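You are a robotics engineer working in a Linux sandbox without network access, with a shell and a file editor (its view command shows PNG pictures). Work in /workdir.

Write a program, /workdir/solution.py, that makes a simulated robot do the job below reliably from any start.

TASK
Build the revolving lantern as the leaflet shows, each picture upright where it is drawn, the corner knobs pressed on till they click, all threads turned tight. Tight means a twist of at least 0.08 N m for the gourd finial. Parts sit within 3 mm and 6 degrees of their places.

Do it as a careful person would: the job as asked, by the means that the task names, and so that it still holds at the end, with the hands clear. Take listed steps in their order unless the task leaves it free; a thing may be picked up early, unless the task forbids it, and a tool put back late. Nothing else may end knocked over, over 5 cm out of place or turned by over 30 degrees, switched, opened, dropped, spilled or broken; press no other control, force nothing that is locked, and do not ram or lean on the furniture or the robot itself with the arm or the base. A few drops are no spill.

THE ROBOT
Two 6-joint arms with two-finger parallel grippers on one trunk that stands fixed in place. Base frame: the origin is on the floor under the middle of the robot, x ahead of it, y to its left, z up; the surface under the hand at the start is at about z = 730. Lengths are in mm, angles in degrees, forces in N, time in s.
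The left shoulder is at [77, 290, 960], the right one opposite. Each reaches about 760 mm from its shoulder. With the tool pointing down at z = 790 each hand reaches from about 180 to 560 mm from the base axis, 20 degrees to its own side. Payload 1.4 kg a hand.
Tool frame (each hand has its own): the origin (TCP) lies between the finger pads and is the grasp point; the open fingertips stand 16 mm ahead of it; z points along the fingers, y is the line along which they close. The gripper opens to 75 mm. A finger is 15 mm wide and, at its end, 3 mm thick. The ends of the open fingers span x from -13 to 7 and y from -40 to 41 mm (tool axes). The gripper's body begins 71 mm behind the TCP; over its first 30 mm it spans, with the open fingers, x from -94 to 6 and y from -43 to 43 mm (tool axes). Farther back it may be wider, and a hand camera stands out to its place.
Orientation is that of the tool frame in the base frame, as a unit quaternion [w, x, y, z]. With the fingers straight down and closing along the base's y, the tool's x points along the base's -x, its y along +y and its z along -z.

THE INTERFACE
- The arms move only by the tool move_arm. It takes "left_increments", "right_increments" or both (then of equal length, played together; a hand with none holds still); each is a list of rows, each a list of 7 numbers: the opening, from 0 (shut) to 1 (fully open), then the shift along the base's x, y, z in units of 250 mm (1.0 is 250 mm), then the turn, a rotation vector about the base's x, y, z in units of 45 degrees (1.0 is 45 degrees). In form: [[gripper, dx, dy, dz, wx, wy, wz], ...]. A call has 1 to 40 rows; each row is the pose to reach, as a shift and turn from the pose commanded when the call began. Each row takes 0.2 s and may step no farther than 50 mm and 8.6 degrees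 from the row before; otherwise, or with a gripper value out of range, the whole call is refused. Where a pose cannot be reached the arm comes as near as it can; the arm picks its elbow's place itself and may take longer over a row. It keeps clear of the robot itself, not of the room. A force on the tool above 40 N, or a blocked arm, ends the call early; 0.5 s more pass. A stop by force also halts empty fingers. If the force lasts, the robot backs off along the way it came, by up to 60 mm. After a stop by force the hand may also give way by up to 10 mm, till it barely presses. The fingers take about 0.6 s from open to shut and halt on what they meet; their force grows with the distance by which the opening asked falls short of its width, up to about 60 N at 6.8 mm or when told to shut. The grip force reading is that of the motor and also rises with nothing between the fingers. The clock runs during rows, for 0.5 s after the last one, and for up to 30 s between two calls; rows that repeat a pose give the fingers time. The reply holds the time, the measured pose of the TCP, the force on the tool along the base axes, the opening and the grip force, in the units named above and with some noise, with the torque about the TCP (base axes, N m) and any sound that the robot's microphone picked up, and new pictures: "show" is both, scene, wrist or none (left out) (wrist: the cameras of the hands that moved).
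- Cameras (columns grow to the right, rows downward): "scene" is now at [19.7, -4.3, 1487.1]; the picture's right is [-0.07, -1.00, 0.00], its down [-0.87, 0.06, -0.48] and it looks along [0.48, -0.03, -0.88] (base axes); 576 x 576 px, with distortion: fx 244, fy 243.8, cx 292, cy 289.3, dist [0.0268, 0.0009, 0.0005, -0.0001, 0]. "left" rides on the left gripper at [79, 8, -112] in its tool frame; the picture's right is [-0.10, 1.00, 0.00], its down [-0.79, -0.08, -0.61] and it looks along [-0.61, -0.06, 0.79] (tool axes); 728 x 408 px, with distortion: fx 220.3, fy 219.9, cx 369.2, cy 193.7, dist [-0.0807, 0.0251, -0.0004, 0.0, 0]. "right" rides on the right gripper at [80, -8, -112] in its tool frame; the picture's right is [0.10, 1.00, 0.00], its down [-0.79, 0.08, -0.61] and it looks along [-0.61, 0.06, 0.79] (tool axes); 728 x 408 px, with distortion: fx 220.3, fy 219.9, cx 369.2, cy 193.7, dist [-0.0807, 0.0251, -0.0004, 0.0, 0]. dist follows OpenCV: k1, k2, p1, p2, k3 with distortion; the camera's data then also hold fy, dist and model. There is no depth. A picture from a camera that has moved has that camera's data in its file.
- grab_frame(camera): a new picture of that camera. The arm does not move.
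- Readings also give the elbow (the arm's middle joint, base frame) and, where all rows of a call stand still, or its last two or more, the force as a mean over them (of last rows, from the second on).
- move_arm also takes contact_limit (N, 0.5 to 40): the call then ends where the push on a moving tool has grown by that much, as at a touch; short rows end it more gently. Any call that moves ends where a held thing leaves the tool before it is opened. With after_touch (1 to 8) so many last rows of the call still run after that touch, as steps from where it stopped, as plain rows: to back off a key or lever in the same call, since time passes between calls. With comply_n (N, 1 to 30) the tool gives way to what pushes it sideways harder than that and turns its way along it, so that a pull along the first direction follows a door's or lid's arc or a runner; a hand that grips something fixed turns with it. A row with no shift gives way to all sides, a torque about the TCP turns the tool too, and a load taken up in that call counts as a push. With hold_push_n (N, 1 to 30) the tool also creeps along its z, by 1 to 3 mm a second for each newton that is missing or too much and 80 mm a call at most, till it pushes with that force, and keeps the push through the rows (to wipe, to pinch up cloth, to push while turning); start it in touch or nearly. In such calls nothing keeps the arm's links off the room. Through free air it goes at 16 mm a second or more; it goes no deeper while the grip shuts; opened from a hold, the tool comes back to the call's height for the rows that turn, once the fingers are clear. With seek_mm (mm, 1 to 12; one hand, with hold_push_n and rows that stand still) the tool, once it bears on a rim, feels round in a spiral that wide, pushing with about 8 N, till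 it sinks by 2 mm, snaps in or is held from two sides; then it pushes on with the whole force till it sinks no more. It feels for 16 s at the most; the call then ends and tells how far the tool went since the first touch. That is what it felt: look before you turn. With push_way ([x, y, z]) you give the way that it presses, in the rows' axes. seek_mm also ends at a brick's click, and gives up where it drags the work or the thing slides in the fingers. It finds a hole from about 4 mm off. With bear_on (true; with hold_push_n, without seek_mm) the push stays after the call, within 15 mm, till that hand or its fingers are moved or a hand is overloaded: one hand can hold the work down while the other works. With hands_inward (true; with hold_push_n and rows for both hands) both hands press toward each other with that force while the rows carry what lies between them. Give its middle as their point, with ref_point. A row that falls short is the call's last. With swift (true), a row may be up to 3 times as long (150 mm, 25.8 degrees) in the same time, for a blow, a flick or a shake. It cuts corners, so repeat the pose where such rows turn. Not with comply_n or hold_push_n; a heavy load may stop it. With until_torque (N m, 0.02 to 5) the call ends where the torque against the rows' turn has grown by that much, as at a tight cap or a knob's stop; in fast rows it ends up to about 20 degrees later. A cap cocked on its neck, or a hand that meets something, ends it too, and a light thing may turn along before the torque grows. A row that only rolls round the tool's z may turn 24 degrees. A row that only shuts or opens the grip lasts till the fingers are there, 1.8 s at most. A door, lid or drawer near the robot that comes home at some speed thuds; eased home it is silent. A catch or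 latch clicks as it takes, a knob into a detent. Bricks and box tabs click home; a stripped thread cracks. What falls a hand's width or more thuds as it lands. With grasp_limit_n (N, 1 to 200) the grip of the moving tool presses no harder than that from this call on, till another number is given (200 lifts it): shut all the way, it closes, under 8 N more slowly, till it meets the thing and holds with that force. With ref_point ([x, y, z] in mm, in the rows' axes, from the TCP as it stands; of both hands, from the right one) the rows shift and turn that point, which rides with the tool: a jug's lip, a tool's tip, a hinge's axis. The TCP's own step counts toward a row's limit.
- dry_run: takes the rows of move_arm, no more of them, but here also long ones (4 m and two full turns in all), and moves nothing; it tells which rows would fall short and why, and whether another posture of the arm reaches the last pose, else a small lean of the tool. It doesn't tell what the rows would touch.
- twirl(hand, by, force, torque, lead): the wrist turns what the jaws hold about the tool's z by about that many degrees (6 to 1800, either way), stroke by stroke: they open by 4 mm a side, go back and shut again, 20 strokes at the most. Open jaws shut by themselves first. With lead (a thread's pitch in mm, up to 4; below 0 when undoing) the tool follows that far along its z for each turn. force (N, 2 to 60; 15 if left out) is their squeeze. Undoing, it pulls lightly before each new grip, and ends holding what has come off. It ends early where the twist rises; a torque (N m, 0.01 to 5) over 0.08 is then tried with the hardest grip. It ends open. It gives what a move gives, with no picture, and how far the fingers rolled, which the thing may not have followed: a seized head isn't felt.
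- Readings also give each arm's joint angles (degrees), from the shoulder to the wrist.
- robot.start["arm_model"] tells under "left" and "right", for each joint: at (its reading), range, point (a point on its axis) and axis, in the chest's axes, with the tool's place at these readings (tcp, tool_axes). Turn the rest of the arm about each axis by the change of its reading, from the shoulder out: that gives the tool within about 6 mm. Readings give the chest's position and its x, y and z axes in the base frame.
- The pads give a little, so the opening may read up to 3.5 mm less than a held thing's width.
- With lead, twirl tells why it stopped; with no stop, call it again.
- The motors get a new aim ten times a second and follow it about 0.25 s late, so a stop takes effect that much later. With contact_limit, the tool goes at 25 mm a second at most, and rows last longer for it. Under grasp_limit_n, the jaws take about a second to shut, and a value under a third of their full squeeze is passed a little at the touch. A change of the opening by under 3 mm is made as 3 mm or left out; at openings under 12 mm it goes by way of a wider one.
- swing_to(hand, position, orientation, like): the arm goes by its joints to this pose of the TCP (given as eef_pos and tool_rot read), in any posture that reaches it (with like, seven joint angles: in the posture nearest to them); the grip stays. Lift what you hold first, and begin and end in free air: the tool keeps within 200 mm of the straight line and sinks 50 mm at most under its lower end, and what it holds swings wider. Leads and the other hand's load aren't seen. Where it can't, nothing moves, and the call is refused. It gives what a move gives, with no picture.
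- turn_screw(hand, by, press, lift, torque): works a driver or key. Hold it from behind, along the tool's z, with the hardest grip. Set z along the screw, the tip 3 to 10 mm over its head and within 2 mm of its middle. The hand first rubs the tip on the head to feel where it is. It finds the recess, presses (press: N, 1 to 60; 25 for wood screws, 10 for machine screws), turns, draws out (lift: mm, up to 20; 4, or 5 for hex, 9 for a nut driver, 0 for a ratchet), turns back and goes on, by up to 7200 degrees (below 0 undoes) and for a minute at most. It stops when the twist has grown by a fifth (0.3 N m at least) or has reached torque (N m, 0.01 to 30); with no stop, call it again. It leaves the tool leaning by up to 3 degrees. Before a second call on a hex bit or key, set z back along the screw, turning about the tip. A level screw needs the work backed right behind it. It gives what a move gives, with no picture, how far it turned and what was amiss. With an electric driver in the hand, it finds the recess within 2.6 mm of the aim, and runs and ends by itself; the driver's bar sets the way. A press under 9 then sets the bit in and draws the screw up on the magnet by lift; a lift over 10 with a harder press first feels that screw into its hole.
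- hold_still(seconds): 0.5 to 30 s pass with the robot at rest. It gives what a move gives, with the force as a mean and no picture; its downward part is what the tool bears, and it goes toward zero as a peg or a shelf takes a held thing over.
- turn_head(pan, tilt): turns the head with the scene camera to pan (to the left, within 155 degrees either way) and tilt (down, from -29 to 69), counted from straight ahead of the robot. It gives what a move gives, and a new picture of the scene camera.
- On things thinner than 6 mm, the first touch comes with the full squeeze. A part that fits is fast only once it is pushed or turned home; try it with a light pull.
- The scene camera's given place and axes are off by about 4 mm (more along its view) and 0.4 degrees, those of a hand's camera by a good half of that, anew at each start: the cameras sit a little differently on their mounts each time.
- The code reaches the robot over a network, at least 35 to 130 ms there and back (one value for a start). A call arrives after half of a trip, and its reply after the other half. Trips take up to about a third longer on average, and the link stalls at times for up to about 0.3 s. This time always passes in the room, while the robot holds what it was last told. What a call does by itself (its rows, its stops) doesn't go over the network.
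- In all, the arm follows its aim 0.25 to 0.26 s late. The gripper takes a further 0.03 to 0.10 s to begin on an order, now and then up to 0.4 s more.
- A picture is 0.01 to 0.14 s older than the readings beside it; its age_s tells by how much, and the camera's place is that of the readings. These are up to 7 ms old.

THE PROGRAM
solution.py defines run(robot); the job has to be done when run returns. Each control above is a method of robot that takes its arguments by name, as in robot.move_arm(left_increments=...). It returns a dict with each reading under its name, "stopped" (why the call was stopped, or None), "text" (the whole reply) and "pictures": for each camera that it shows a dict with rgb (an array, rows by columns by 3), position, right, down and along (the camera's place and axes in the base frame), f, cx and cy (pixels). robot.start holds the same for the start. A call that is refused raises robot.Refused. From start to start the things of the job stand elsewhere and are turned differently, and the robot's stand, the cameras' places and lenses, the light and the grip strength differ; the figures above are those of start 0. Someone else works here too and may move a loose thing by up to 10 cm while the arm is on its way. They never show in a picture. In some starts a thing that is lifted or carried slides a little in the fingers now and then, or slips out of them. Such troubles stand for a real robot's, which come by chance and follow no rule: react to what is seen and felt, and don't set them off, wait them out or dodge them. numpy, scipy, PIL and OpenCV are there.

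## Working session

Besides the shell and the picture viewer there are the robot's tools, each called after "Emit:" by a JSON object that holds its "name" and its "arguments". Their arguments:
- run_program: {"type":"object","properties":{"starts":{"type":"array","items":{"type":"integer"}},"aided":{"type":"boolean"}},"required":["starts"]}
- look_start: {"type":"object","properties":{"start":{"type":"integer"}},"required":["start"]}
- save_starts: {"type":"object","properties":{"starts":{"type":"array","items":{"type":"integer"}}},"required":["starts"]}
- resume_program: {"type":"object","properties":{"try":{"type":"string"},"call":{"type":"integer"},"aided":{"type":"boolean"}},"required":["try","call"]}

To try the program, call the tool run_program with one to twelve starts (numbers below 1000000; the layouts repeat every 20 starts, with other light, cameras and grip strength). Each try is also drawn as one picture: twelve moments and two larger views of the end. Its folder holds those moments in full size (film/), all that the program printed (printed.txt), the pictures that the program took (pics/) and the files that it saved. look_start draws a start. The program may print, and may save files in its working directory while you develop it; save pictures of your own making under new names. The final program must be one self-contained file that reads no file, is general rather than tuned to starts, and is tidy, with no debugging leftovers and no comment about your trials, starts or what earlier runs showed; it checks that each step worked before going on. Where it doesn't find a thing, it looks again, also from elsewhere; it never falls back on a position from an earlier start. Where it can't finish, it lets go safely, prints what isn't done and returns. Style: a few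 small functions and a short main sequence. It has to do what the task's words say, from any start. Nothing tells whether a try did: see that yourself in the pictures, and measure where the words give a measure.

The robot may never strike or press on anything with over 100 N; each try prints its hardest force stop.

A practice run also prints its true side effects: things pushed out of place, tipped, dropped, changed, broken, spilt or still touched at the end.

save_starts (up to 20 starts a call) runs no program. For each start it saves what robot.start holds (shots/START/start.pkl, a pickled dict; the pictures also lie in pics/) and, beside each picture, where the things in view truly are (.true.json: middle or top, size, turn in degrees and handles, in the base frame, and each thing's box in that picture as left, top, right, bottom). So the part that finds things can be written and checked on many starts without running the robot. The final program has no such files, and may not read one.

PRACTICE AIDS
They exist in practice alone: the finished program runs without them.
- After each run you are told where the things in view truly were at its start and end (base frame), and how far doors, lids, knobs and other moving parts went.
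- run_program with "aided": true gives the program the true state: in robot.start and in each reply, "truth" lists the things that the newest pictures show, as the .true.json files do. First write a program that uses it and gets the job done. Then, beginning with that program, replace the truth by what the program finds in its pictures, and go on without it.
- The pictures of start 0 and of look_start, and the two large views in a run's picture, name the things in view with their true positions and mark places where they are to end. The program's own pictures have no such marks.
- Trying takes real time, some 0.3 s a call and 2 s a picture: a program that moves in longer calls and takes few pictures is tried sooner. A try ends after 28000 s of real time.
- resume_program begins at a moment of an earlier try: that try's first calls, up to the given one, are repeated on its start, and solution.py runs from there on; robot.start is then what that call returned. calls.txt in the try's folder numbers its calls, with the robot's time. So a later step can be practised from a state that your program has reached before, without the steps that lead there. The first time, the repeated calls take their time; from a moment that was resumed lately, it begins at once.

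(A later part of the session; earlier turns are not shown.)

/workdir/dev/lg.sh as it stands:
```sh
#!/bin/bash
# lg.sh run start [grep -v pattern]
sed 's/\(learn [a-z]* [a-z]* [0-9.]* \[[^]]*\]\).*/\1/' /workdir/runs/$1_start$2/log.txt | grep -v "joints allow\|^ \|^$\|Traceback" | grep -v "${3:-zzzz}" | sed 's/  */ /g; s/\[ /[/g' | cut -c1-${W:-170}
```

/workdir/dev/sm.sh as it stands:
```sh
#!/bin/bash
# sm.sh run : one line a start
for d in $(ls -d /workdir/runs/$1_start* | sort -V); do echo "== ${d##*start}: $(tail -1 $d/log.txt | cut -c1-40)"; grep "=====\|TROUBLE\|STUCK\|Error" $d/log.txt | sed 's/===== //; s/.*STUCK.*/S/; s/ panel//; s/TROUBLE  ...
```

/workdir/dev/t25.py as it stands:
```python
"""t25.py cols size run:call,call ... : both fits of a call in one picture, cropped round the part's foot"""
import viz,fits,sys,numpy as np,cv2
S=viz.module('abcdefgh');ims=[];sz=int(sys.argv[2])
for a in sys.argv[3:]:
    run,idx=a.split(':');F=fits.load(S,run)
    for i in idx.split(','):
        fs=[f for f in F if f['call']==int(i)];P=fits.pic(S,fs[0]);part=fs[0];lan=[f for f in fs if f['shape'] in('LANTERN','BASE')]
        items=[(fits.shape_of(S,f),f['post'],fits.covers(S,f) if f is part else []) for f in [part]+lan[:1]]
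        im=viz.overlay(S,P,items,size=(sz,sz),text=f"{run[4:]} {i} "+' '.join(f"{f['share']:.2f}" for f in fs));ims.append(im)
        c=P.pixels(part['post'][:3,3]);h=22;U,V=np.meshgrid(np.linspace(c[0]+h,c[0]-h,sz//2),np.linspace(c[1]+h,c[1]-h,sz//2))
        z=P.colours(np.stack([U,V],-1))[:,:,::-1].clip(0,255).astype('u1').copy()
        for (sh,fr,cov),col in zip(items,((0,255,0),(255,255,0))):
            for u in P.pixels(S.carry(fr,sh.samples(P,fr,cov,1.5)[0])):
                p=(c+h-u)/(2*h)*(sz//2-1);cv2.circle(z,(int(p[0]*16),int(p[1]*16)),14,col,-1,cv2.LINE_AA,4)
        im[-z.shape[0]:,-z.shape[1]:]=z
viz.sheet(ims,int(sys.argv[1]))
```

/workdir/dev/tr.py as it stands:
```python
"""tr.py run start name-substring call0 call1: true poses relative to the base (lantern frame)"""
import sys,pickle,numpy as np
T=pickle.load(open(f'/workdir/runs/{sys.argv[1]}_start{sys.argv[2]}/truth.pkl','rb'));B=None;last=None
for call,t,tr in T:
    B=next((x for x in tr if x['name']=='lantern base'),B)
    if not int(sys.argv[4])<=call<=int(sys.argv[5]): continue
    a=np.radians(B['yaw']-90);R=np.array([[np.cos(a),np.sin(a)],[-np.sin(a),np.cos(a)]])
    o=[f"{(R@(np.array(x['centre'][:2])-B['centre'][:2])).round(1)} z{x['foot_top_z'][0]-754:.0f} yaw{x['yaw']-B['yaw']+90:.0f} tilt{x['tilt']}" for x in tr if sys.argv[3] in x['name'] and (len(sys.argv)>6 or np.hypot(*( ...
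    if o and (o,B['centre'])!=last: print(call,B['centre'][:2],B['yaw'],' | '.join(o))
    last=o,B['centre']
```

```bash
cd /workdir/dev; ./sm.sh 038; for s in 0 9; do n=$(grep "===== finial" ../runs/038_start$s/log.txt | sed 's/\[\([0-9]*\).*/\1/'); echo "--- $s"; W=150 ./lg.sh 038 $s "stoop\|swing\|learn\|locate\|settle" | awk -F'[[|]' -v n=$n '$2>=n' | head -75; done
```

```text
== 0: [774|1620] real 1896.7980263233185 cpu 2
79:candle 108:candle 137:spindle 166:drum 194:wheel 223:post 259:post S 290:post 319:post 348:moon 381:carp S 416:star 454:lotus 486:roof 516:knob 549:knob 580:knob 611:knob 642:finial 684:TROUBLE right arm stopped: out of reach 692:! lantern lost 708:! lantern is not to be found 723:! lantern is not to be found 738:! lantern is not to be found 753:! lantern is not to be found 768:! lantern is not to be found 
== 2: [960|1792] real 1761.47074842453 cpu 283
92:candle 124:candle 137:TROUBLE right arm stopped: stopped in row 6 (right hand) 198:spindle S 231:drum 259:wheel 287:post 317:post 346:post 375:post 404:moon S S 441:carp 471:star 505:lotus S S S S S S S 560:roof 590:knob 622:knob 653:knob 683:knob 713:finial 738:TROUBLE right arm stopped: out of reach 774:! finial lost 809:! finial lost 844:! finial lost 881:! finial lost 918:! finial lost 957:! finial lost 
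== 4: [825|1731] real 2171.5292398929596 cpu 4
79:candle 108:candle 137:spindle S 169:drum S 206:wheel 233:post S S S S S S S S S S 292:post S 325:post S 358:post 387:moon 419:carp 450:star S S S 490:lotus S S S S S S S S S S S S S S 586:! lotus does not go into its seat S S S S S S S S S S S S S S 661:! lotus does not go into its seat S S S S 696:! lantern lost S 721:TROUBLE left arm stopped: out of reach S S S S S S S S S S S S S S 780:! lotus does not go into its seat S 800:TROUBLE left arm cannot reach [ 364. -158.  985.] 816:TROUBLE left arm cannot reach [ 362. -159.  988.] 
== 5: [1060|1970] real 1899.966651916504 cpu 2
80:candle 109:candle 115:! candle lost 174:spindle 204:drum 233:wheel 263:post 300:post S 332:post 363:post 395:moon 427:carp 427:! carp is out of reach 469:! fingers missed the carp 515:TROUBLE left arm cannot reach [617. 311. 880.] 543:star 583:lotus S 623:roof 657:knob 693:knob 727:knob 763:knob 799:finial 840:! finial is off its stud 874:! finial lost 909:! finial lost 944:! finial lost 981:! finial lost 1018:! finial lost 1057:! finial lost 
== 6: [978|1989] real 2557.617656469345 cpu 50
79:candle 112:candle 141:spindle 171:drum 201:wheel 228:post 264:post S S S S S S S 316:post 348:post S 378:moon 414:carp S S S S S 458:star S 498:lotus S 535:roof 565:knob 598:knob 629:knob 637:TROUBLE left arm stopped: stopped in row 5 (left hand):  674:! knob lost S S S S S S S S S S S S S S 766:! knob does not go into its seat S S S S S S S S S S S S S S 817:! knob does not go into its seat S S S S S S S S S S S S S S 868:! knob does not go into its seat S S S S S S S S S S S S S S 919:! knob does not go into its seat S S S S S S S S S S S S S S 970:! knob does not go into its seat 
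== 9: [1076|2278] real 2772.9237921237946 cpu 
91:candle 121:candle 150:spindle S 182:drum 216:wheel 245:post 278:post 307:post S 338:post 367:moon S S S S S S S S S S S S S S 443:! moon does not go into its seat S S S S S S S S S S S S S S 524:! moon does not go into its seat S S S S S S S S S S S S S S 591:! moon does not go into its seat S S 624:carp 655:star 690:lotus S S S S S S S S 756:roof 786:knob 820:knob 851:knob 885:knob 920:finial 
== 13: [1033|2106] real 2303.0296351909637 cpu 
91:candle 123:candle 151:spindle 178:drum 208:wheel 237:post 268:post S S S S S S S S S 323:post 356:post 384:moon 416:carp 449:star 482:lotus 514:roof 545:knob 577:knob 608:knob 639:knob 671:finial S S S S S S S S S S S S S S 733:! finial does not go into its seat 881:! finial is off its stud 882:TROUBLE right arm stopped: stopped in row 4 (right hand) 920:! finial lost 954:! finial lost 991:! finial lost 1030:! finial lost 
== 17: [814|1666] real 1892.6287641525269 cpu 3
80:candle 86:! candle lost 144:candle 173:spindle 201:drum 229:wheel 258:post S 297:post 329:post S 359:post 388:moon 425:carp 455:star 487:lotus 525:roof S 561:knob 593:knob 627:knob 660:knob 692:finial S 717:! lantern lost 733:! lantern is not to be found 748:! lantern is not to be found 763:! lantern is not to be found 778:! lantern is not to be found 793:! lantern is not to be found 808:! lantern is not to be found 
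--- 0
[642|1325] ===== finial
[645|1332] plan 8 pitch 10 [-1.59 0. 18.21] yaws -1 30 [-42.31 23.35 132.34 15.23 84.38 -39.96]
[651|1346] gripped finial 24.2 16.2 [0.52 0.77 0.51]
[655|1355] lookout 0.05 29 False [25.82 192.66 127.97]
[658|1363] over [-2.85 -2.98 41.03]
[659|1370] lower [0. 0. 13.] lag [0.62 -0.24 2.21] [0.36 0.12 -0.11] [0.8, 0.1, 3.2]
[661|1370] hover [3.21 1.12 14.74]
[662|1377] lower [0. 0. 3.] lag [0.57 0.53 2.72] [0.23 -0.1 0.13] [0.5, -0.3, 4.5]
[664|1377] END True [0.25 0.81 5.41] [0.72 -0.85 0.13]
[665|1384] twist -68 0.08 24.2 [-0.01 -0.62 4.03] [4.0, 3.7, 5.7]
[666|1385] twist -92 0.11 24.2 [-0.38 -1.18 4.06] [3.9, 3.8, 5.9]
[671|1397] finial 6.0 [-2.63 0.1 -2.79]
[674|1406] twist 30 0.07 24.2 [-0.91 -0.14 5.58] [-4.8, -4.6, 1.3]
[675|1409] twist -29 0.06 24.2 [-0.1 -0.48 4.92] [5.3, 4.1, 5.4]
[676|1412] twist -89 0.06 24.2 [-0.31 -1.13 4.68] [4.2, 4.9, 3.5]
[681|1423] finial 5.6 [-1.72 0.32 -0.53]
[684|1430] TEXT move_arm right hand out of reach, approached as far as the arm can: row 5 (row 5: the arm would meet the other arm; short by 0.0 mm an
[684|1430] TROUBLE right arm stopped: out of reach
[689|1439] lookout 0.09 22 False [-40.96 239.01 131.19]
[692|1443] TROUBLE the lantern is not where it was
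[696|1458] lantern 0.06890897589926552 0.002586364093378845 [402.88 -157.55]
[708|1480] TROUBLE the lantern is not to be found
[711|1489] lantern 0.06853368753737044 0.0037936781145697773 [405.88 -157.55]
[723|1511] TROUBLE the lantern is not to be found
[726|1520] lantern 0.06864583153975842 0.002125631108866606 [405.88 -157.55]
[738|1542] TROUBLE the lantern is not to be found
[741|1551] lantern 0.06766228197606487 0.003589475923130892 [405.88 -157.55]
[753|1573] TROUBLE the lantern is not to be found
[756|1582] lantern 0.0683594908070518 0.0009660759832537387 [405.88 -157.55]
[768|1604] TROUBLE the lantern is not to be found
[770|1610] TEXT move_arm heard: pop, pop, pop | stops so far: 1, the hardest at 45 N | stopped in row 10 (right hand): the force on the tool passed it
[772|1616] TEXT move_arm stops so far: 1, the hardest at 45 N
[774|1620] TEXT move_arm stops so far: 1, the hardest at 45 N
[774|1620] real 1896.7980263233185 cpu 290.325967462
--- 9
[920|1868] ===== finial
[923|1874] plan 9 pitch 10 [-1.59 0. 18.21] yaws -29 30 [-37.44 41.58 102.18 29. 89.54 -11.06]
[932|1899] gripped finial 22.9 19.8 [-2.58 -0.97 -2.02]
[936|1908] lookout 0.07 23 False [-37.99 238.29 130.94]
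[939|1915] over [0.52 2.87 33.99]
[940|1922] lower [0. 0. 13.] lag [2.55 2.15 -2.82] [0.2 -0.39 -0.12] [-0.7, 1.1, 2.1]
[942|1922] hover [-0.37 -0.72 15.54]
[943|1930] lower [0. 0. 13.] lag [1.24 1.67 -2.67] [0.06 -0.22 0.02] [0.4, 0.0, 2.1]
[945|1930] hover [0.71 0.99 10.4 ]
[946|1938] lower [0. 0. 13.] lag [0.72 -0.25 -0.81] [-0.14 0.12 0.13] [-1.2, 0.1, 1.9]
[948|1938] hover [1.05 -0.19 12.39]
[949|1945] lower [0. 0. 3.] lag [-1.14 -0.39 6.02] [-0.22 -0.24 -0.02] [0.3, 0.2, 6.7]
[951|1945] END True [0.31 -0.05 6.55] [-0.1 -0.55 0.02]
[952|1952] twist -69 0.07 22.6 [-0.43 -1.66 2.61] [3.3, 1.9, 4.0]
[953|1954] twist -92 0.04 22.6 [-0.94 -2.51 2.47] [5.1, 3.3, 3.6]
[958|1966] finial 6.0 [-1.64 1.71 -0.2 ]
[961|1975] twist 30 0.08 24.1 [-1.04 -0.05 4.01] [-4.6, -2.3, 0.6]
[962|1978] twist -30 0.07 24.1 [0.28 -0.17 3.55] [5.6, 4.0, 3.0]
[963|1982] twist -90 0.06 24.1 [-0.8 -2.12 2.74] [4.2, 4.4, 2.3]
[968|1993] finial 6.0 [-1.36 0.74 -0.2 ]
[971|2001] twist 30 0.06 24.1 [-1.15 -0.65 2.93] [-4.6, -3.9, 1.0]
[972|2004] twist -29 0.03 24.1 [1.35 0.36 1.89] [6.0, 3.6, 2.4]
[973|2008] twist -89 0.04 24.1 [-0.02 -0.82 1.67] [4.4, 3.8, 2.0]
[978|2019] finial 5.9 [-1.71 -0.22 0.2 ]
[981|2028] twist 31 0.08 24.1 [-1. -0.81 5.58] [-4.9, -3.7, 3.0]
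[982|2032] twist -29 0.08 24.1 [0.39 -1.03 4.73] [4.2, 2.3, 3.5]
[983|2035] twist -89 0.06 24.1 [0.51 -0.86 4.16] [4.2, 3.5, 2.5]
[988|2046] finial 5.2 [-3.49 -0.47 1.52]
[991|2054] twist 30 0.07 24.1 [-1.61 0.34 2.25] [-5.7, -3.8, 0.1]
[992|2058] twist -30 0.1 24.1 [-0.02 -0.41 1.28] [5.7, 3.6, 2.1]
[993|2061] twist -90 0.06 24.1 [-0.13 -1.33 0.59] [3.5, 2.8, 1.1]
[998|2072] finial 4.3 [-2.52 -1.29 1.19]
[1001|2080] twist 30 0.08 24.1 [0.11 -0.11 3.49] [-2.6, -1.8, 3.7]
[1002|2084] twist -30 0.1 24.1 [1.48 -1.79 2.46] [4.2, 3.7, 3.5]
[1003|2087] twist -89 0.06 24.1 [0.02 -2.84 2.11] [4.8, 2.2, 3.1]
[1008|2098] finial 4.1 [-0.79 0.73 -0.46]
[1010|2104] twist 30 0.09 24.1 [-0.81 -0.17 2.71] [-5.5, -3.3, 1.5]
[1011|2107] twist -29 0.09 24.1 [0.35 -1.02 1.95] [4.0, 3.9, 2.2]
[1012|2110] twist -89 0.08 24.1 [-0.26 -1.42 1.45] [4.5, 4.5, 2.8]
[1017|2121] finial 3.8 [-1.26 0.35 0.55]
[1019|2127] twist 30 0.08 24.1 [-1.13 -0.13 3.68] [-4.0, -4.4, 2.2]
[1020|2130] twist -29 0.08 24.1 [-0.41 -1.25 2.68] [3.7, 3.0, 2.6]
[1021|2133] twist -89 0.11 24.1 [-0.43 -1.76 2.12] [4.3, 4.4, 4.2]
[1026|2144] finial 3.2 [-2.87 0.58 0.85]
[1029|2153] twist 31 0.06 24.1 [-2.03 -0.33 1.33] [-3.9, -2.6, 0.8]
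[1030|2156] twist -29 0.07 24.1 [-0.13 -0.76 0.2 ] [3.3, 2.8, 2.7]
[1031|2159] twist -89 0.08 24.1 [-0.39 -0.94 -0.2 ] [4.8, 3.9, 2.1]
[1036|2170] finial 2.4 [-3.1 0.18 0.37]
[1039|2179] twist 30 0.07 24.1 [-0.75 -0.51 1.66] [-4.2, -2.7, 2.4]
[1040|2182] twist -29 0.09 24.1 [-0.16 -0.8 0.57] [5.6, 3.4, 3.7]
[1041|2186] twist -89 0.08 24.1 [0.1 -0.98 0.12] [4.0, 2.3, 2.2]
[1046|2197] finial 2.1 [-4.02 0.58 1.39]
[1049|2205] twist 30 0.1 23.7 [-1.29 -0.85 2.16] [-4.1, -2.5, 2.9]
[1050|2208] twist -30 0.09 23.7 [0.55 -0.69 1.16] [5.8, 4.2, 5.0]
[1051|2212] twist -89 0.09 23.7 [-0.18 -0.94 0.66] [5.3, 3.4, 3.2]
[1056|2223] finial 1.4 [-1.07 -0.43 1.27]
[1058|2230] twist 30 0.05 23.7 [-1.94 -0.03 1.78] [-5.0, -3.5, 3.0]
[1059|2233] twist -29 0.05 23.7 [-1.43 -1.2 1.03] [4.6, 4.9, 4.9]
[1060|2236] twist -89 0.03 23.7 [-0.35 -0.68 0.59] [3.5, 3.7, 3.1]
[1065|2247] finial 1.3 [-2.97 0.29 -0.66]
[1068|2256] twist 30 0.07 23.7 [-0.35 -0.53 0.74] [-5.0, -3.5, 1.7]
[1069|2259] twist -29 0.21 23.7 [0.2 -0.49 -0.08] [4.9, 3.6, 4.9]
[1070|2261] twist -42 0.28 24.1 [-0.33 -1.04 -0.37] [4.5, 4.5, 4.0]
[1071|2262] twist -56 0.29 24.1 [-0.52 -0.39 -0.84] [3.5, 1.9, 2.3]
[1076|2278] real 2772.9237921237946 cpu 473.234520318
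```

```bash
cd /workdir/dev; f(){ echo "--- $1"; W=${W:-135} ./lg.sh 038 $1 "${4:-stoop\|swing\|learn\|settle}" | awk -F'[[|]' -v a=$2 -v b=$3 '$2>=a && $2<=b'; }; f 5 799 842; f 17 692 718 "stoop\|swing\|settle"; f 13 671 700; f 13 733 790 "stoop\|swing\|learn\|settle\|locate" | head -30; f 13 862 883
```

```text
--- 5
[799|1591] TEXT move_arm stops so far: 2
[799|1591] ===== finial
[800|1597] TEXT move_arm stops so far: 2
[802|1597] plan 8 pitch 10 [-1.59 0. 18.21] yaws -31 30 [-32.44 46.24 93.3 31.13 88.08 -0.28]
[804|1602] TEXT move_arm stops so far: 2
[805|1602] locate 0.77 [8.48 -3.36 0.18 0. -0.02 -0. ]
[806|1606] TEXT move_arm stops so far: 2
[807|1606] locate 0.67 [0.53 -0.03 0.55 -0.01 0.01 -0. ]
[808|1610] TEXT move_arm stops so far: 2
[809|1614] TEXT move_arm stops so far: 2
[810|1617] TEXT move_arm stops so far: 2
[811|1621] TEXT move_arm stops so far: 2
[812|1623] TEXT move_arm stops so far: 2
[812|1623] gripped finial 22.4 19.3 [-2.37 -0.68 -4.16]
[813|1625] TEXT move_arm stops so far: 2
[816|1632] TEXT move_arm stops so far: 2
[816|1632] lookout 0.04 28 False [26.28 194.85 126.05]
[817|1638] TEXT move_arm stops so far: 2
[819|1638] over [-3.46 0.72 34.12]
[820|1645] TEXT move_arm stops so far: 2
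[820|1645] lower [0. 0. 13.] lag [5.41 3.42 -1.62] [0.53 -0.78 -0.14] [6.5, 3.6, 1.3]
[822|1645] hover [5.07 3.34 10.93]
[823|1651] TEXT move_arm stops so far: 2
[823|1651] lower [0. 0. 13.] lag [2.22 2.22 -1.22] [0.44 -0.18 -0.09] [6.9, 4.0, 2.1]
[825|1651] hover [2.34 1.98 11.64]
[826|1658] TEXT move_arm stops so far: 2
[826|1658] lower [0. 0. 13.] lag [1.58 1.16 -1. ] [0.17 -0.19 0.09] [7.3, 5.0, 2.2]
[828|1658] hover [1.62 1.14 12.12]
[829|1665] TEXT move_arm stops so far: 2
[829|1665] lower [0. 0. 3.] lag [0.85 -0.32 -0.66] [0.19 -0.24 -0.02] [6.4, 3.6, 1.5]
[831|1665] END False [0.44 -0.07 1.92] [0.17 -0.14 -0.13]
[832|1672] TEXT move_arm stops so far: 2
[832|1672] twist -66 0.06 21.8 [-8.09 4.34 -10.79] [-5.7, -3.8, -0.5]
[833|1674] TEXT move_arm stops so far: 2
[833|1674] twist -91 0.06 21.8 [-7.44 4.35 -10.82] [-7.8, -2.5, -1.4]
[834|1676] TEXT move_arm stops so far: 2
[835|1678] TEXT move_arm heard: thud | stops so far: 2
[836|1684] TEXT move_arm stops so far: 2
[837|1686] TEXT move_arm stops so far: 2
[838|1686] locate 0.02 [0.02 0.04 0.31 -0. 0. -0. ]
[838|1686] finial 6.0 [-3.65 0.27 -0.43]
[839|1689] TEXT move_arm stops so far: 2
[840|1691] TEXT move_arm stops so far: 2
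[840|1691] TROUBLE the finial is off its stud
[841|1694] TEXT move_arm stops so far: 2
[842|1697] TEXT move_arm stops so far: 2
--- 17
[692|1419] ===== finial
[695|1425] plan 7 pitch 10 [-1.59 0. 18.21] yaws -1 30 [-19.35 26.69 129.24 19.41 86.46 -12.44]
[697|1429] locate 0.72 [-2.3 2.22 -0.07 -0. -0.03 0. ]
[699|1433] locate 0.87 [1.17 0.54 0.16 -0. -0.03 -0. ]
[701|1438] gripped finial 24.3 16.3 [-0.66 -0.4 -0.57]
[703|1441] learn right slip 0.88 [0.28 -0.12 0.41 -0.02 -0.24 -0. ]
[705|1449] lookout 0.04 34 False [26.57 192.4 129.17]
[707|1456] learn right slip 0.73 [-0.03 -0.03 0.4 -0.03 0.29 0. ]
[707|1456] learn right slip 0.81 [-0.43 -0.09 0.82 -0.03 0.71 0. ]
[707|1456] learn right site 0.91 [346.25 -36.52 0.29]
[708|1456] learn left site 0.85 [347.49 -39.22 0.43]
[708|1456] learn right slip 0.62 [-1.16 -0.07 2.11 -0.03 -0.05 0. ]
[708|1456] learn right slip 0.62 [-1.26 -0.05 2.21 -0.02 -0.84 0. ]
[708|1456] over [-1.99 -3.7 39.91]
[709|1461] lower [0. 0. 13.] lag [0.06 2.46 1.53] [0.56 -0.17 -0.08] [-1.5, 0.1, 2.0]
[710|1461] learn right slip 0.62 [-0.02 -0.15 -0.61 0.03 -0.66 -0. ]
[710|1461] learn right slip 0.61 [-0.52 -0.04 0.39 -0. -3.72 -0. ]
[710|1461] learn right site 0.88 [346.36 -35.57 0.26]
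[711|1461] learn left site 0.84 [347.92 -39.14 0.49]
[711|1461] learn right slip 0.36 [-0.33 -0.15 -0.6 0.04 -0.68 0. ]
[711|1461] learn right slip 0.43 [-0.73 -0.16 0.97 0.03 -0.47 -0. ]
[711|1461] hover [-0.19 1.34 15.05]
[712|1468] lower [0. 0. 3.] lag [-0.35 1.62 3.96] [0.16 -0.25 0.1 ] [0.0, 0.9, 4.0]
[713|1468] learn right slip 0.59 [0.16 0.09 -0.45 0.02 -0.32 -0. ]
[713|1468] learn right slip 0.67 [1.27 -0.18 -1.65 0.03 -1.63 -0. ]
[713|1468] learn right site 0.83 [345.28 -34.86 0.26]
[714|1468] learn left site 0.85 [348.43 -39.04 0.98]
[714|1468] learn right slip 0.41 [-0.52 0.08 0.2 0.02 -0.61 -0. ]
[714|1468] learn right slip 0.62 [-0.6 0.09 0.27 0.02 0.26 -0. ]
[714|1468] END True [-0.07 0.2 7.05] [-0.05 0.07 0.09]
[714|1468] STUCK
[715|1476] lower [0. 0. 3.] lag [2.96 10.69 8.42] [2.13 -0.9 0.26] [2.6, 5.4, 9.9]
[716|1476] learn right slip 0.42 [0.55 0.52 0.14 -0.06 -0.27 0. ]
[716|1476] learn right slip 0.51 [0.83 0.6 0.33 -0.05 -1.34 0. ]
[716|1476] learn right site 0.37 [345.03 -31.38 0.8 ]
[717|1476] learn left site 0.32 [350.82 -38.25 0.74]
[717|1476] TROUBLE the lantern is not where it was
--- 13
[671|1381] TEXT move_arm stops so far: 1
[671|1381] ===== finial
[672|1388] TEXT move_arm stops so far: 1
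[674|1388] plan 9 pitch 10 [-1.59 0. 18.21] yaws -1 30 [-14.92 37.18 108.1 24.99 86.97 -12.79]
[676|1392] TEXT move_arm stops so far: 1
[677|1392] locate 0.72 [-4.71 2.19 -0.17 0.01 -0.04 0. ]
[678|1396] TEXT move_arm stops so far: 1
[679|1396] locate 0.86 [0.99 -0.13 -0.24 0.03 -0.06 -0. ]
[680|1400] TEXT move_arm stops so far: 1
[681|1402] TEXT move_arm stops so far: 1
[681|1402] gripped finial 24.3 16.8 [0.69 -0.99 -0.07]
[682|1404] TEXT move_arm stops so far: 1
[685|1412] TEXT move_arm stops so far: 1
[685|1412] lookout 0.05 31 False [26.96 193.74 127.31]
[686|1418] TEXT move_arm stops so far: 1
[688|1418] over [-0.56 -3.43 38.99]
[689|1424] TEXT move_arm stops so far: 1
[689|1424] lower [0. 0. 13.] lag [0.56 1.83 0.87] [0.39 -0.21 0.09] [-0.2, 0.2, 2.4]
[691|1424] hover [2.15 1.55 13.81]
[692|1431] TEXT move_arm stops so far: 1
[692|1431] lower [0. 0. 3.] lag [0. -0.17 3.3 ] [0.2 -0.16 -0.15] [0.6, 0.6, 5.4]
[694|1431] END True [-0.4 -0.2 7.07] [0.31 -0.28 0.05]
[694|1431] STUCK
[695|1438] TEXT move_arm stops so far: 1
[695|1438] lower [0. 0. 3.] lag [1.69 0.01 15.16] [0.37 -1.32 -0.07] [3.3, 3.2, 11.9]
[697|1438] END False [0.64 0.32 8.26] [-0.36 -0.31 -0.54]
[697|1438] STUCK
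[698|1445] TEXT move_arm stops so far: 1
[698|1445] lower [0.07 -0.8 3. ] lag [-0.39 -1.49 5.48] [-0.45 -0.26 0.09] [4.3, 3.7, 8.8]
[700|1445] END False [0.65 0.23 7.62] [-0.38 -0.6 -0.31]
[700|1445] STUCK
--- 13
[733|1522] END False [-0.22 -0.19 8.1 ] [-0.38 0.04 -0.08]
[733|1522] STUCK
[733|1522] TROUBLE the finial does not go into its seat
[734|1528] TEXT move_arm stops so far: 1
[734|1528] lookout 0.04 31 True [21.16 197.78 122.67]
[735|1532] TEXT move_arm stops so far: 1
[737|1532] over [0.72 0.05 43.01]
[738|1539] TEXT move_arm stops so far: 1
[738|1539] lower [0. 0. 13.] lag [0.85 -0.92 5.47] [0.06 -0.3 -0.16] [1.7, 2.3, 7.0]
[740|1539] hover [2.36 1.23 4.82]
[741|1546] TEXT move_arm stops so far: 1
[741|1546] lower [0. 0. 13.] lag [0.73 -0.1 -4.71] [0.2 -0.08 -0. ] [0.0, 0.1, 0.3]
[743|1546] hover [2.33 1.35 6.11]
[744|1552] TEXT move_arm stops so far: 1
[744|1552] lower [0. 0. 13.] lag [-0.68 0.8 -0.22] [-0.19 -0.08 -0.02] [-0.1, 0.2, 0.0]
[746|1552] hover [-0.04 2.21 9.78]
[747|1559] TEXT move_arm stops so far: 1
[747|1559] lower [0. 0. 3.] lag [-1.11 0.6 -0.85] [0.03 0.24 -0.02] [1.1, 0.9, 0.1]
[749|1559] END False [2.46 1.39 4.79] [0.32 -0.52 -0.04]
[750|1565] TEXT move_arm stops so far: 1
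[750|1565] twist -63 0.1 24.3 [0.54 -1.41 1.75] [5.8, 4.0, 3.5]
[751|1567] TEXT move_arm stops so far: 1
[751|1567] twist -92 0.07 24.3 [-1.38 -1.64 1.86] [5.8, 5.3, 3.0]
[752|1568] TEXT move_arm stops so far: 1
[753|1571] TEXT move_arm stops so far: 1
[754|1577] TEXT move_arm stops so far: 1
[755|1579] TEXT move_arm stops so far: 1
[756|1579] finial 6.0 [-5.78 1.43 8.58]
[757|1583] TEXT move_arm stops so far: 1
--- 13
[862|1862] TEXT move_arm stops so far: 1
[863|1864] TEXT move_arm stops so far: 1
[864|1870] TEXT move_arm stops so far: 1
[865|1872] TEXT move_arm stops so far: 1
[866|1872] locate 0.55 [-0.01 -0.34 -0.69 0. -0. -0. ]
[866|1872] finial 0.9 [-3.59 0.1 0.44]
[867|1875] TEXT move_arm stops so far: 1
[868|1878] TEXT move_arm stops so far: 1
[869|1881] TEXT move_arm stops so far: 1
[869|1881] twist 30 0.08 23.6 [-0.46 -0.59 -1.8 ] [-5.7, -5.2, 0.4]
[870|1884] TEXT move_arm stops so far: 1
[870|1884] twist -29 0.2 23.6 [0.09 -1.27 -2.05] [8.2, 5.6, 4.5]
[871|1886] TEXT move_arm stops so far: 1
[871|1886] twist -43 0.16 23.6 [1.21 -0.28 -3.02] [7.0, 5.0, 3.3]
[872|1887] TEXT move_arm stops so far: 1
[872|1887] twist -57 0.15 23.6 [1.52 -1.12 -3.47] [4.8, 3.1, 0.6]
[873|1889] TEXT move_arm stops so far: 1
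[873|1889] twist -72 0.09 23.6 [2.36 -1.53 -6.01] [5.3, 3.4, -0.7]
[874|1890] TEXT move_arm stops so far: 1
[874|1890] twist -86 0.15 23.6 [4.32 -1.18 -10.26] [7.2, 5.3, -0.2]
[875|1892] TEXT move_arm stops so far: 1
[876|1894] TEXT move_arm stops so far: 1
[877|1900] TEXT move_arm stops so far: 1
[878|1902] TEXT move_arm stops so far: 1
[879|1902] locate 0.0 [0.01 -0.01 0.01 0. 0. -0. ]
[879|1902] finial 0.9 [-5.97 1.87 4.47]
[880|1906] TEXT move_arm stops so far: 1
[881|1908] TEXT move_arm stops so far: 1
[881|1908] TROUBLE the finial is off its stud
[882|1910] TEXT move_arm stops so far: 1 | stopped in row 4 (right hand): the held thing left the tool; the commanded pose is now the m
[882|1910] TROUBLE right arm stopped: stopped in row 4 (right hand): the held thing left the tool; the commanded pose is now the measur
```

```bash
cd /workdir/dev; cat fits.py | head -30; ls ../runs/038_start13/ ../runs/038_start13/film; python3 tr.py 038 13 base 600 1033 | tail -12 | cut -c1-150;  python3 tr.py 038 13 finial 600 1033 | tail -12 | cut -c1-150; python3 tr.py 038 13 roof 660 1033 | tail -22 | cut -c1-150
```

```text
"""helpers to look at recorded fits"""
import sys,glob,json,pickle,os,numpy as np,cv2,viz
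np.set_printoptions(precision=2,suppress=True,linewidth=200)
def shape_of(S,n):
    if isinstance(n,dict):
        if n['shape'] not in ('LANTERN','PART'): return eval(n['shape'],vars(S))
        return S.Shape([(S.Piece(c),t and getattr(S,t)) for c,t in n['solids']],[(l,getattr(S,t)) for l,t in n['marks']])
    return eval(n,vars(S)) if isinstance(n,str) else S.Shape([(S.Piece(c),None) for c in n])
def stream(f):
    f=open(f,'rb');out=[]
    while True:
        try: x=pickle.load(f)
        except EOFError: return out
        out+=x if isinstance(x,list) else [x]
def load(S,run):
    d=sorted(glob.glob(f'/workdir/runs/{run}*'),key=len)[0];F=stream(d+'/fits.pkl');pics=[]
    for j in sorted(glob.glob(d+'/pics/*.json')):
        if '.true' in j: continue
        pics.append((np.array(json.load(open(j))['position']),j.replace('.json','.png')))
    casts={}
    for f in F:
        f['file']=min(pics,key=lambda p:np.linalg.norm(p[0]-f['eye'][:3,3]))[1];f['run']=os.path.basename(d)
        cam=f['file'].split('_')[-1][:-4]
        if cam not in casts: casts[cam]=S.colour_cast(viz.loadpic(sorted(glob.glob(d+f'/pics/*_{cam}.png'))[0]))
        f['cast']=casts[cam]
    return F
def pic(S,f): return S.Picture(viz.loadpic(f['file']),f['cast'])
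def covers(S,f): return [(shape_of(S,n),fr) for n,fr in f['covers']]
def refit(S,f,shape=None,key='prior',scale=1):
    shape=shape or shape_of(S,f);P=pic(S,f);place=lambda x:f[key]@S.pose(x[:3],x[3:])
../runs/038_start13/:
calls.txt
film
film.png
fits.pkl
log.txt
pics
printed.txt
solution.py
state123.pkl
state151.pkl
state178.pkl
state208.pkl
state237.pkl
state268.pkl
state323.pkl
state356.pkl
state384.pkl
state416.pkl
state449.pkl
state482.pkl
state514.pkl
state545.pkl
state577.pkl
state608.pkl
state639.pkl
state671.pkl
state91.pkl
truth.pkl
view1020.pkl
view91.pkl
view914.pkl
view946.pkl
view983.pkl

../runs/038_start13/film:
00_0s.png
01_52s.png
02_124s.png
03_203s.png
04_320s.png
05_500s.png
06_779s.png
07_974s.png
08_1209s.png
09_1494s.png
10_1928s.png
11_2106s.png
600 [402.0, -47.0] 90.0 [0. 0.] z-24 yaw90 tilt0
696 [402.0, -46.0] 90.0 [0. 0.] z-24 yaw90 tilt0
908 [402.0, -46.0] 90.0 [-2.  0.] z147 yaw-115 tilt0
930 [402.0, -46.0] 90.0 [-2.  0.] z147 yaw-115 tilt0
943 [402.0, -46.0] 90.0 [-2.  0.] z147 yaw-115 tilt0
964 [402.0, -46.0] 90.0 [-2.  0.] z147 yaw-115 tilt0
977 [402.0, -46.0] 90.0 [-2.  0.] z147 yaw-115 tilt0
1001 [402.0, -46.0] 90.0 [-2.  0.] z147 yaw-115 tilt0
1014 [402.0, -46.0] 90.0 [-2.  0.] z147 yaw-115 tilt0
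720 [402.0, -46.0] 90.0 [-1. -4.] z138 yaw-88 tilt0
723 [402.0, -46.0] 90.0 [ 0. -6.] z138 yaw-88 tilt0
726 [402.0, -46.0] 90.0 [-1. -5.] z138 yaw-88 tilt0
729 [402.0, -46.0] 90.0 [ 0. -4.] z138 yaw-88 tilt0
732 [402.0, -46.0] 90.0 [ 2. -5.] z138 yaw-88 tilt0
736 [402.0, -46.0] 90.0 [-1. -7.] z161 yaw-88 tilt1
739 [402.0, -46.0] 90.0 [ 0. -8.] z138 yaw-88 tilt0
742 [402.0, -46.0] 90.0 [-2. -9.] z139 yaw-88 tilt2
743 [402.0, -46.0] 90.0 [-2. -9.] z138 yaw-88 tilt2
745 [402.0, -46.0] 90.0 [ -5. -10.] z146 yaw-88 tilt1
748 [402.0, -46.0] 90.0 [ -6. -11.] z139 yaw-88 tilt1
756 [402.0, -46.0] 90.0 [-7. -9.] z138 yaw-88 tilt0
766 [402.0, -46.0] 90.0 [ -7. -10.] z138 yaw-88 tilt0
776 [402.0, -46.0] 90.0 [ -7. -10.] z138 yaw-89 tilt0
786 [402.0, -46.0] 90.0 [ -8. -10.] z138 yaw-89 tilt0
816 [402.0, -46.0] 90.0 [ -8. -10.] z138 yaw-90 tilt0
836 [402.0, -46.0] 90.0 [ -9. -11.] z138 yaw-90 tilt0
846 [402.0, -46.0] 90.0 [ -9. -10.] z138 yaw-90 tilt0
856 [402.0, -46.0] 90.0 [ -9. -11.] z138 yaw-90 tilt0
866 [402.0, -46.0] 90.0 [-10. -10.] z138 yaw-91 tilt0
879 [402.0, -46.0] 90.0 [-4.  4.] z126 yaw-152 tilt1
889 [402.0, -46.0] 90.0 [-2.  0.] z126 yaw-152 tilt0
```

```bash
cd /workdir/dev; python3 t25.py 4 380 038_start5:807,815,821,822,830,831 038_start17:710,711,713,714 038_start9:950,951
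```

```text
Traceback (most recent call last):
  File "/workdir/dev/t25.py", line 7, in <module>
    fs=[f for f in F if f['call']==int(i)];P=fits.pic(S,fs[0]);part=fs[0];lan=[f for f in fs if f['shape'] in('LANTERN','BASE')]
                                                        ~~^^^
IndexError: list index out of range
```

View /tmp/a.png

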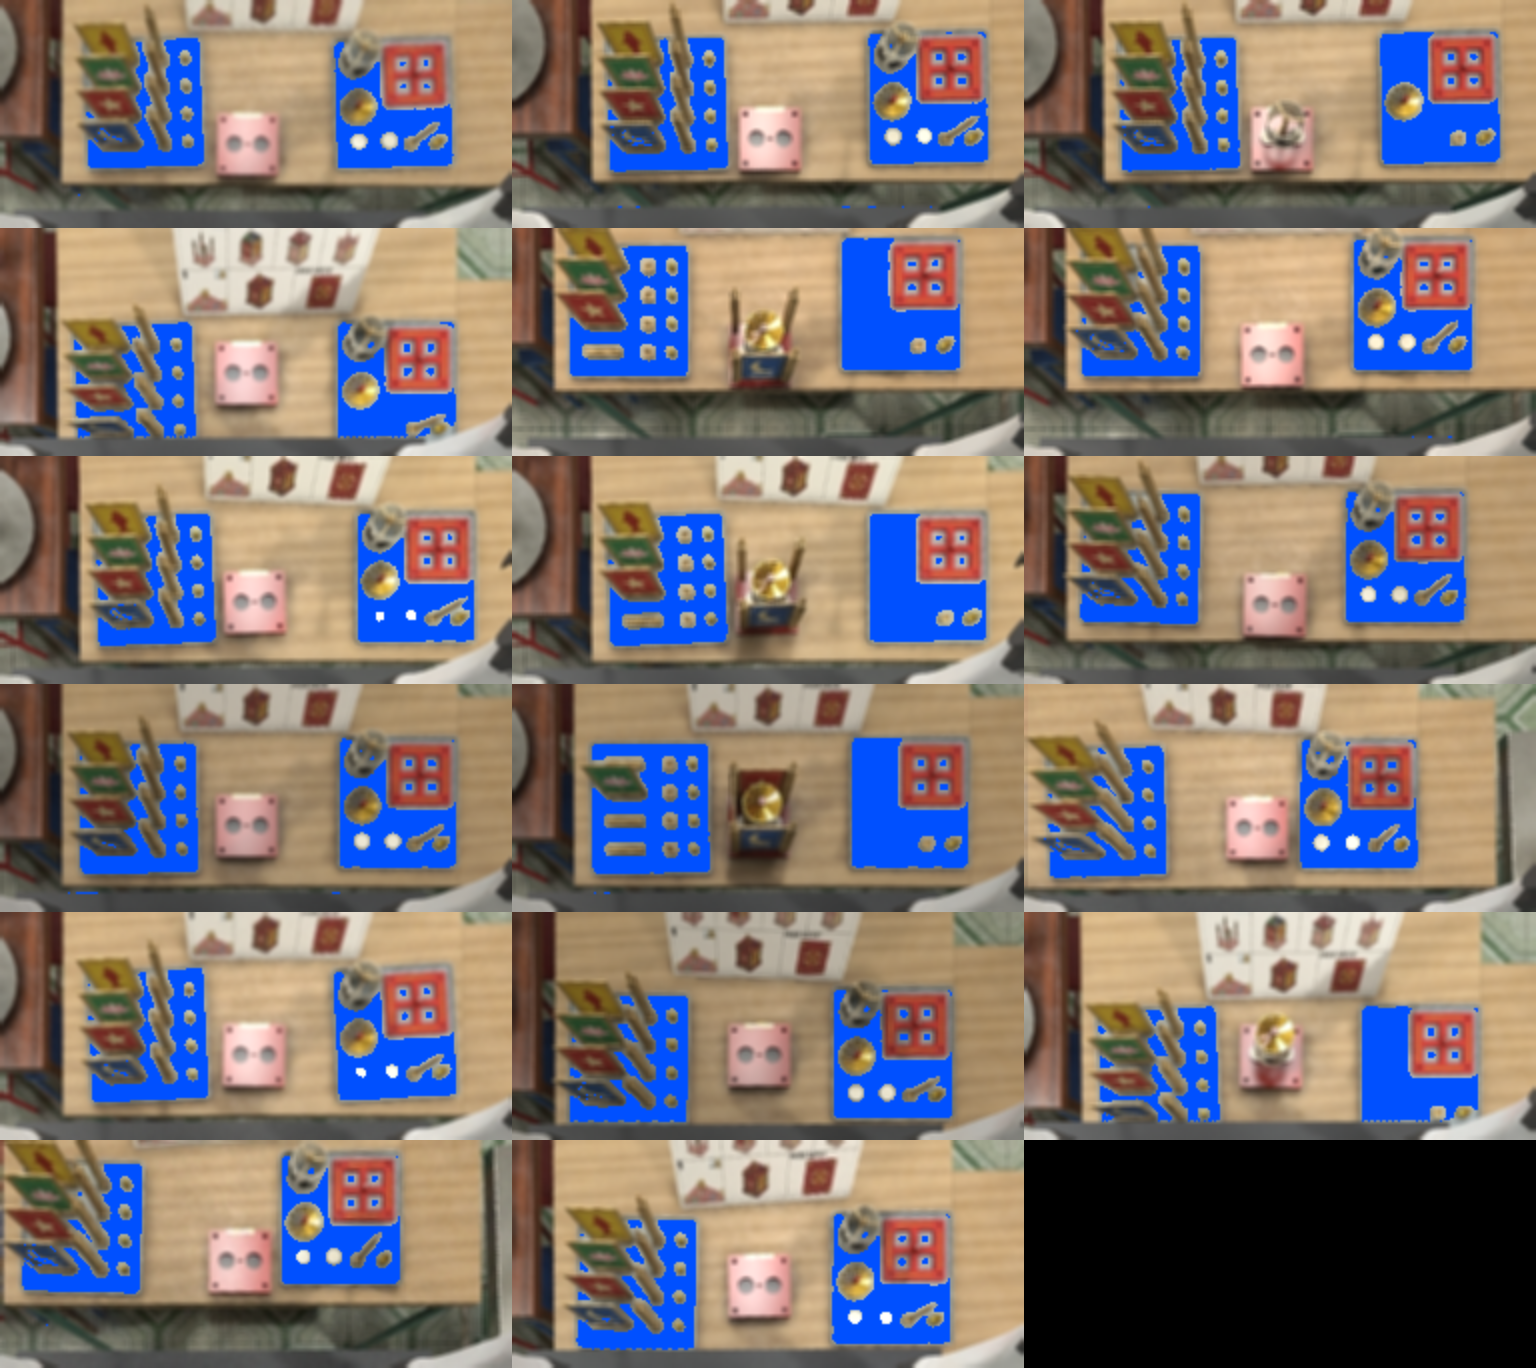

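```bash
cd /workdir/dev; python3 t25.py 4 380 038_start5:807,814,821,822,830,831 038_start17:710,711,713,714 038_start9:950,951; for s in 5 9; do ./lg.sh 038 $s | awk -F'[[|]' -v a=$([ $s = 5 ] && echo 806 || echo 925) '$2>=a && $2<=a+6' | grep "stoop\|settle"; done
```

```text
[806|1606] stoop [0.81 3.28 1.22 -5.15 2.12 1. ] [0.25 -0.37 0.34 -0.11 0.01 0.18] [0.22 1.41 0.65 -0.59 0.64 0.5 ] [-32.89 42.86 90.74 37.17 87.81 -0.84]
[806|1606] settle [-0.56 -1.95 -1.26]
[808|1610] stoop [1.13 4.74 -1.59 -2.56 2.97 1.2 ] [0.21 0.54 0.24 -0.5 0.11 0.01] [0.31 1.27 -1.3 -0.62 0.65 0.56] [-32.51 47.98 90.32 32.57 88.02 -0.7 ]
[808|1610] settle [0.58 -1.83 4.67]
[809|1614] stoop [1.13 4.74 -1.59 -2.56 2.97 1.2 ] [0.09 0.49 0.33 -0.42 -0.08 0. ] [0.38 1.57 -1.22 -0.88 0.69 0.56] [-32.51 47.98 90.22 32.58 88.02 -0.7 ]
[809|1614] settle [1.4 -2.01 4.63]
[810|1617] stoop [1.13 4.74 -1.59 -2.56 2.97 1.2 ] [0.02 0.52 0.12 -0.69 -0.09 -0.09] [0.42 1.82 -1.1 -1.06 0.66 0.56] [-32.51 47.98 90.22 32.58 88.02 -0.7 ]
[810|1617] settle [-0.45 -0.13 4.12]
[811|1621] stoop [1.13 4.74 -1.59 -2.56 2.97 1.2 ] [-0.06 0.34 0.49 -0.92 -0.1 -0.09] [0.42 2.09 -1.06 -1.49 0.63 0.53] [-32.51 47.98 90.22 32.58 88.02 -0.7 ]
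[811|1621] settle [0.58 -0.14 4.2 ]
[926|1883] stoop [0.88 3.43 1.43 -5.67 2.07 1.09] [0.25 0.21 -0.25 0.3 -0.08 0.07] [0.07 0.97 0.35 -0.41 0.67 0.34] [-37.53 38.25 98.95 35.64 89.53 -11.15]
[926|1883] settle [-0.96 -1.77 0.43]
[928|1886] stoop [1.09 5.01 -1.54 -2.8 2.6 1.22] [0.26 0.29 0.27 -0.29 0.25 0.39] [0.16 1.04 -1.19 -0.31 0.64 0.37] [-37.05 43.64 98.67 30.63 89.75 -10.91]
[928|1886] settle [0.58 -2.16 2.79]
[929|1890] stoop [1.09 5.01 -1.54 -2.8 2.6 1.22] [0.13 0.11 0.55 -0.77 -0.04 -0.11] [0.25 1.14 -1.09 -0.41 0.73 0.52] [-37.05 43.64 98.56 30.63 89.75 -10.91]
[929|1890] settle [0.19 -1.25 2.64]
[930|1894] stoop [1.09 5.01 -1.54 -2.8 2.6 1.22] [0.05 0.77 -0.74 0.01 -0.25 -0.01] [0.3 1.18 -0.8 -0.91 0.72 0.48] [-37.05 43.64 98.57 30.63 89.75 -10.91]
[930|1894] settle [-2.48 0.52 2.58]
[931|1897] stoop [1.09 5.01 -1.54 -2.8 2.6 1.22] [-0.05 0.05 0.59 -0.65 -0.25 -0.01] [0.31 1.68 -1.27 -0.9 0.63 0.48] [-37.05 43.64 98.57 30.63 89.75 -10.91]
[931|1897] settle [0.97 -1.24 2.4 ]
```

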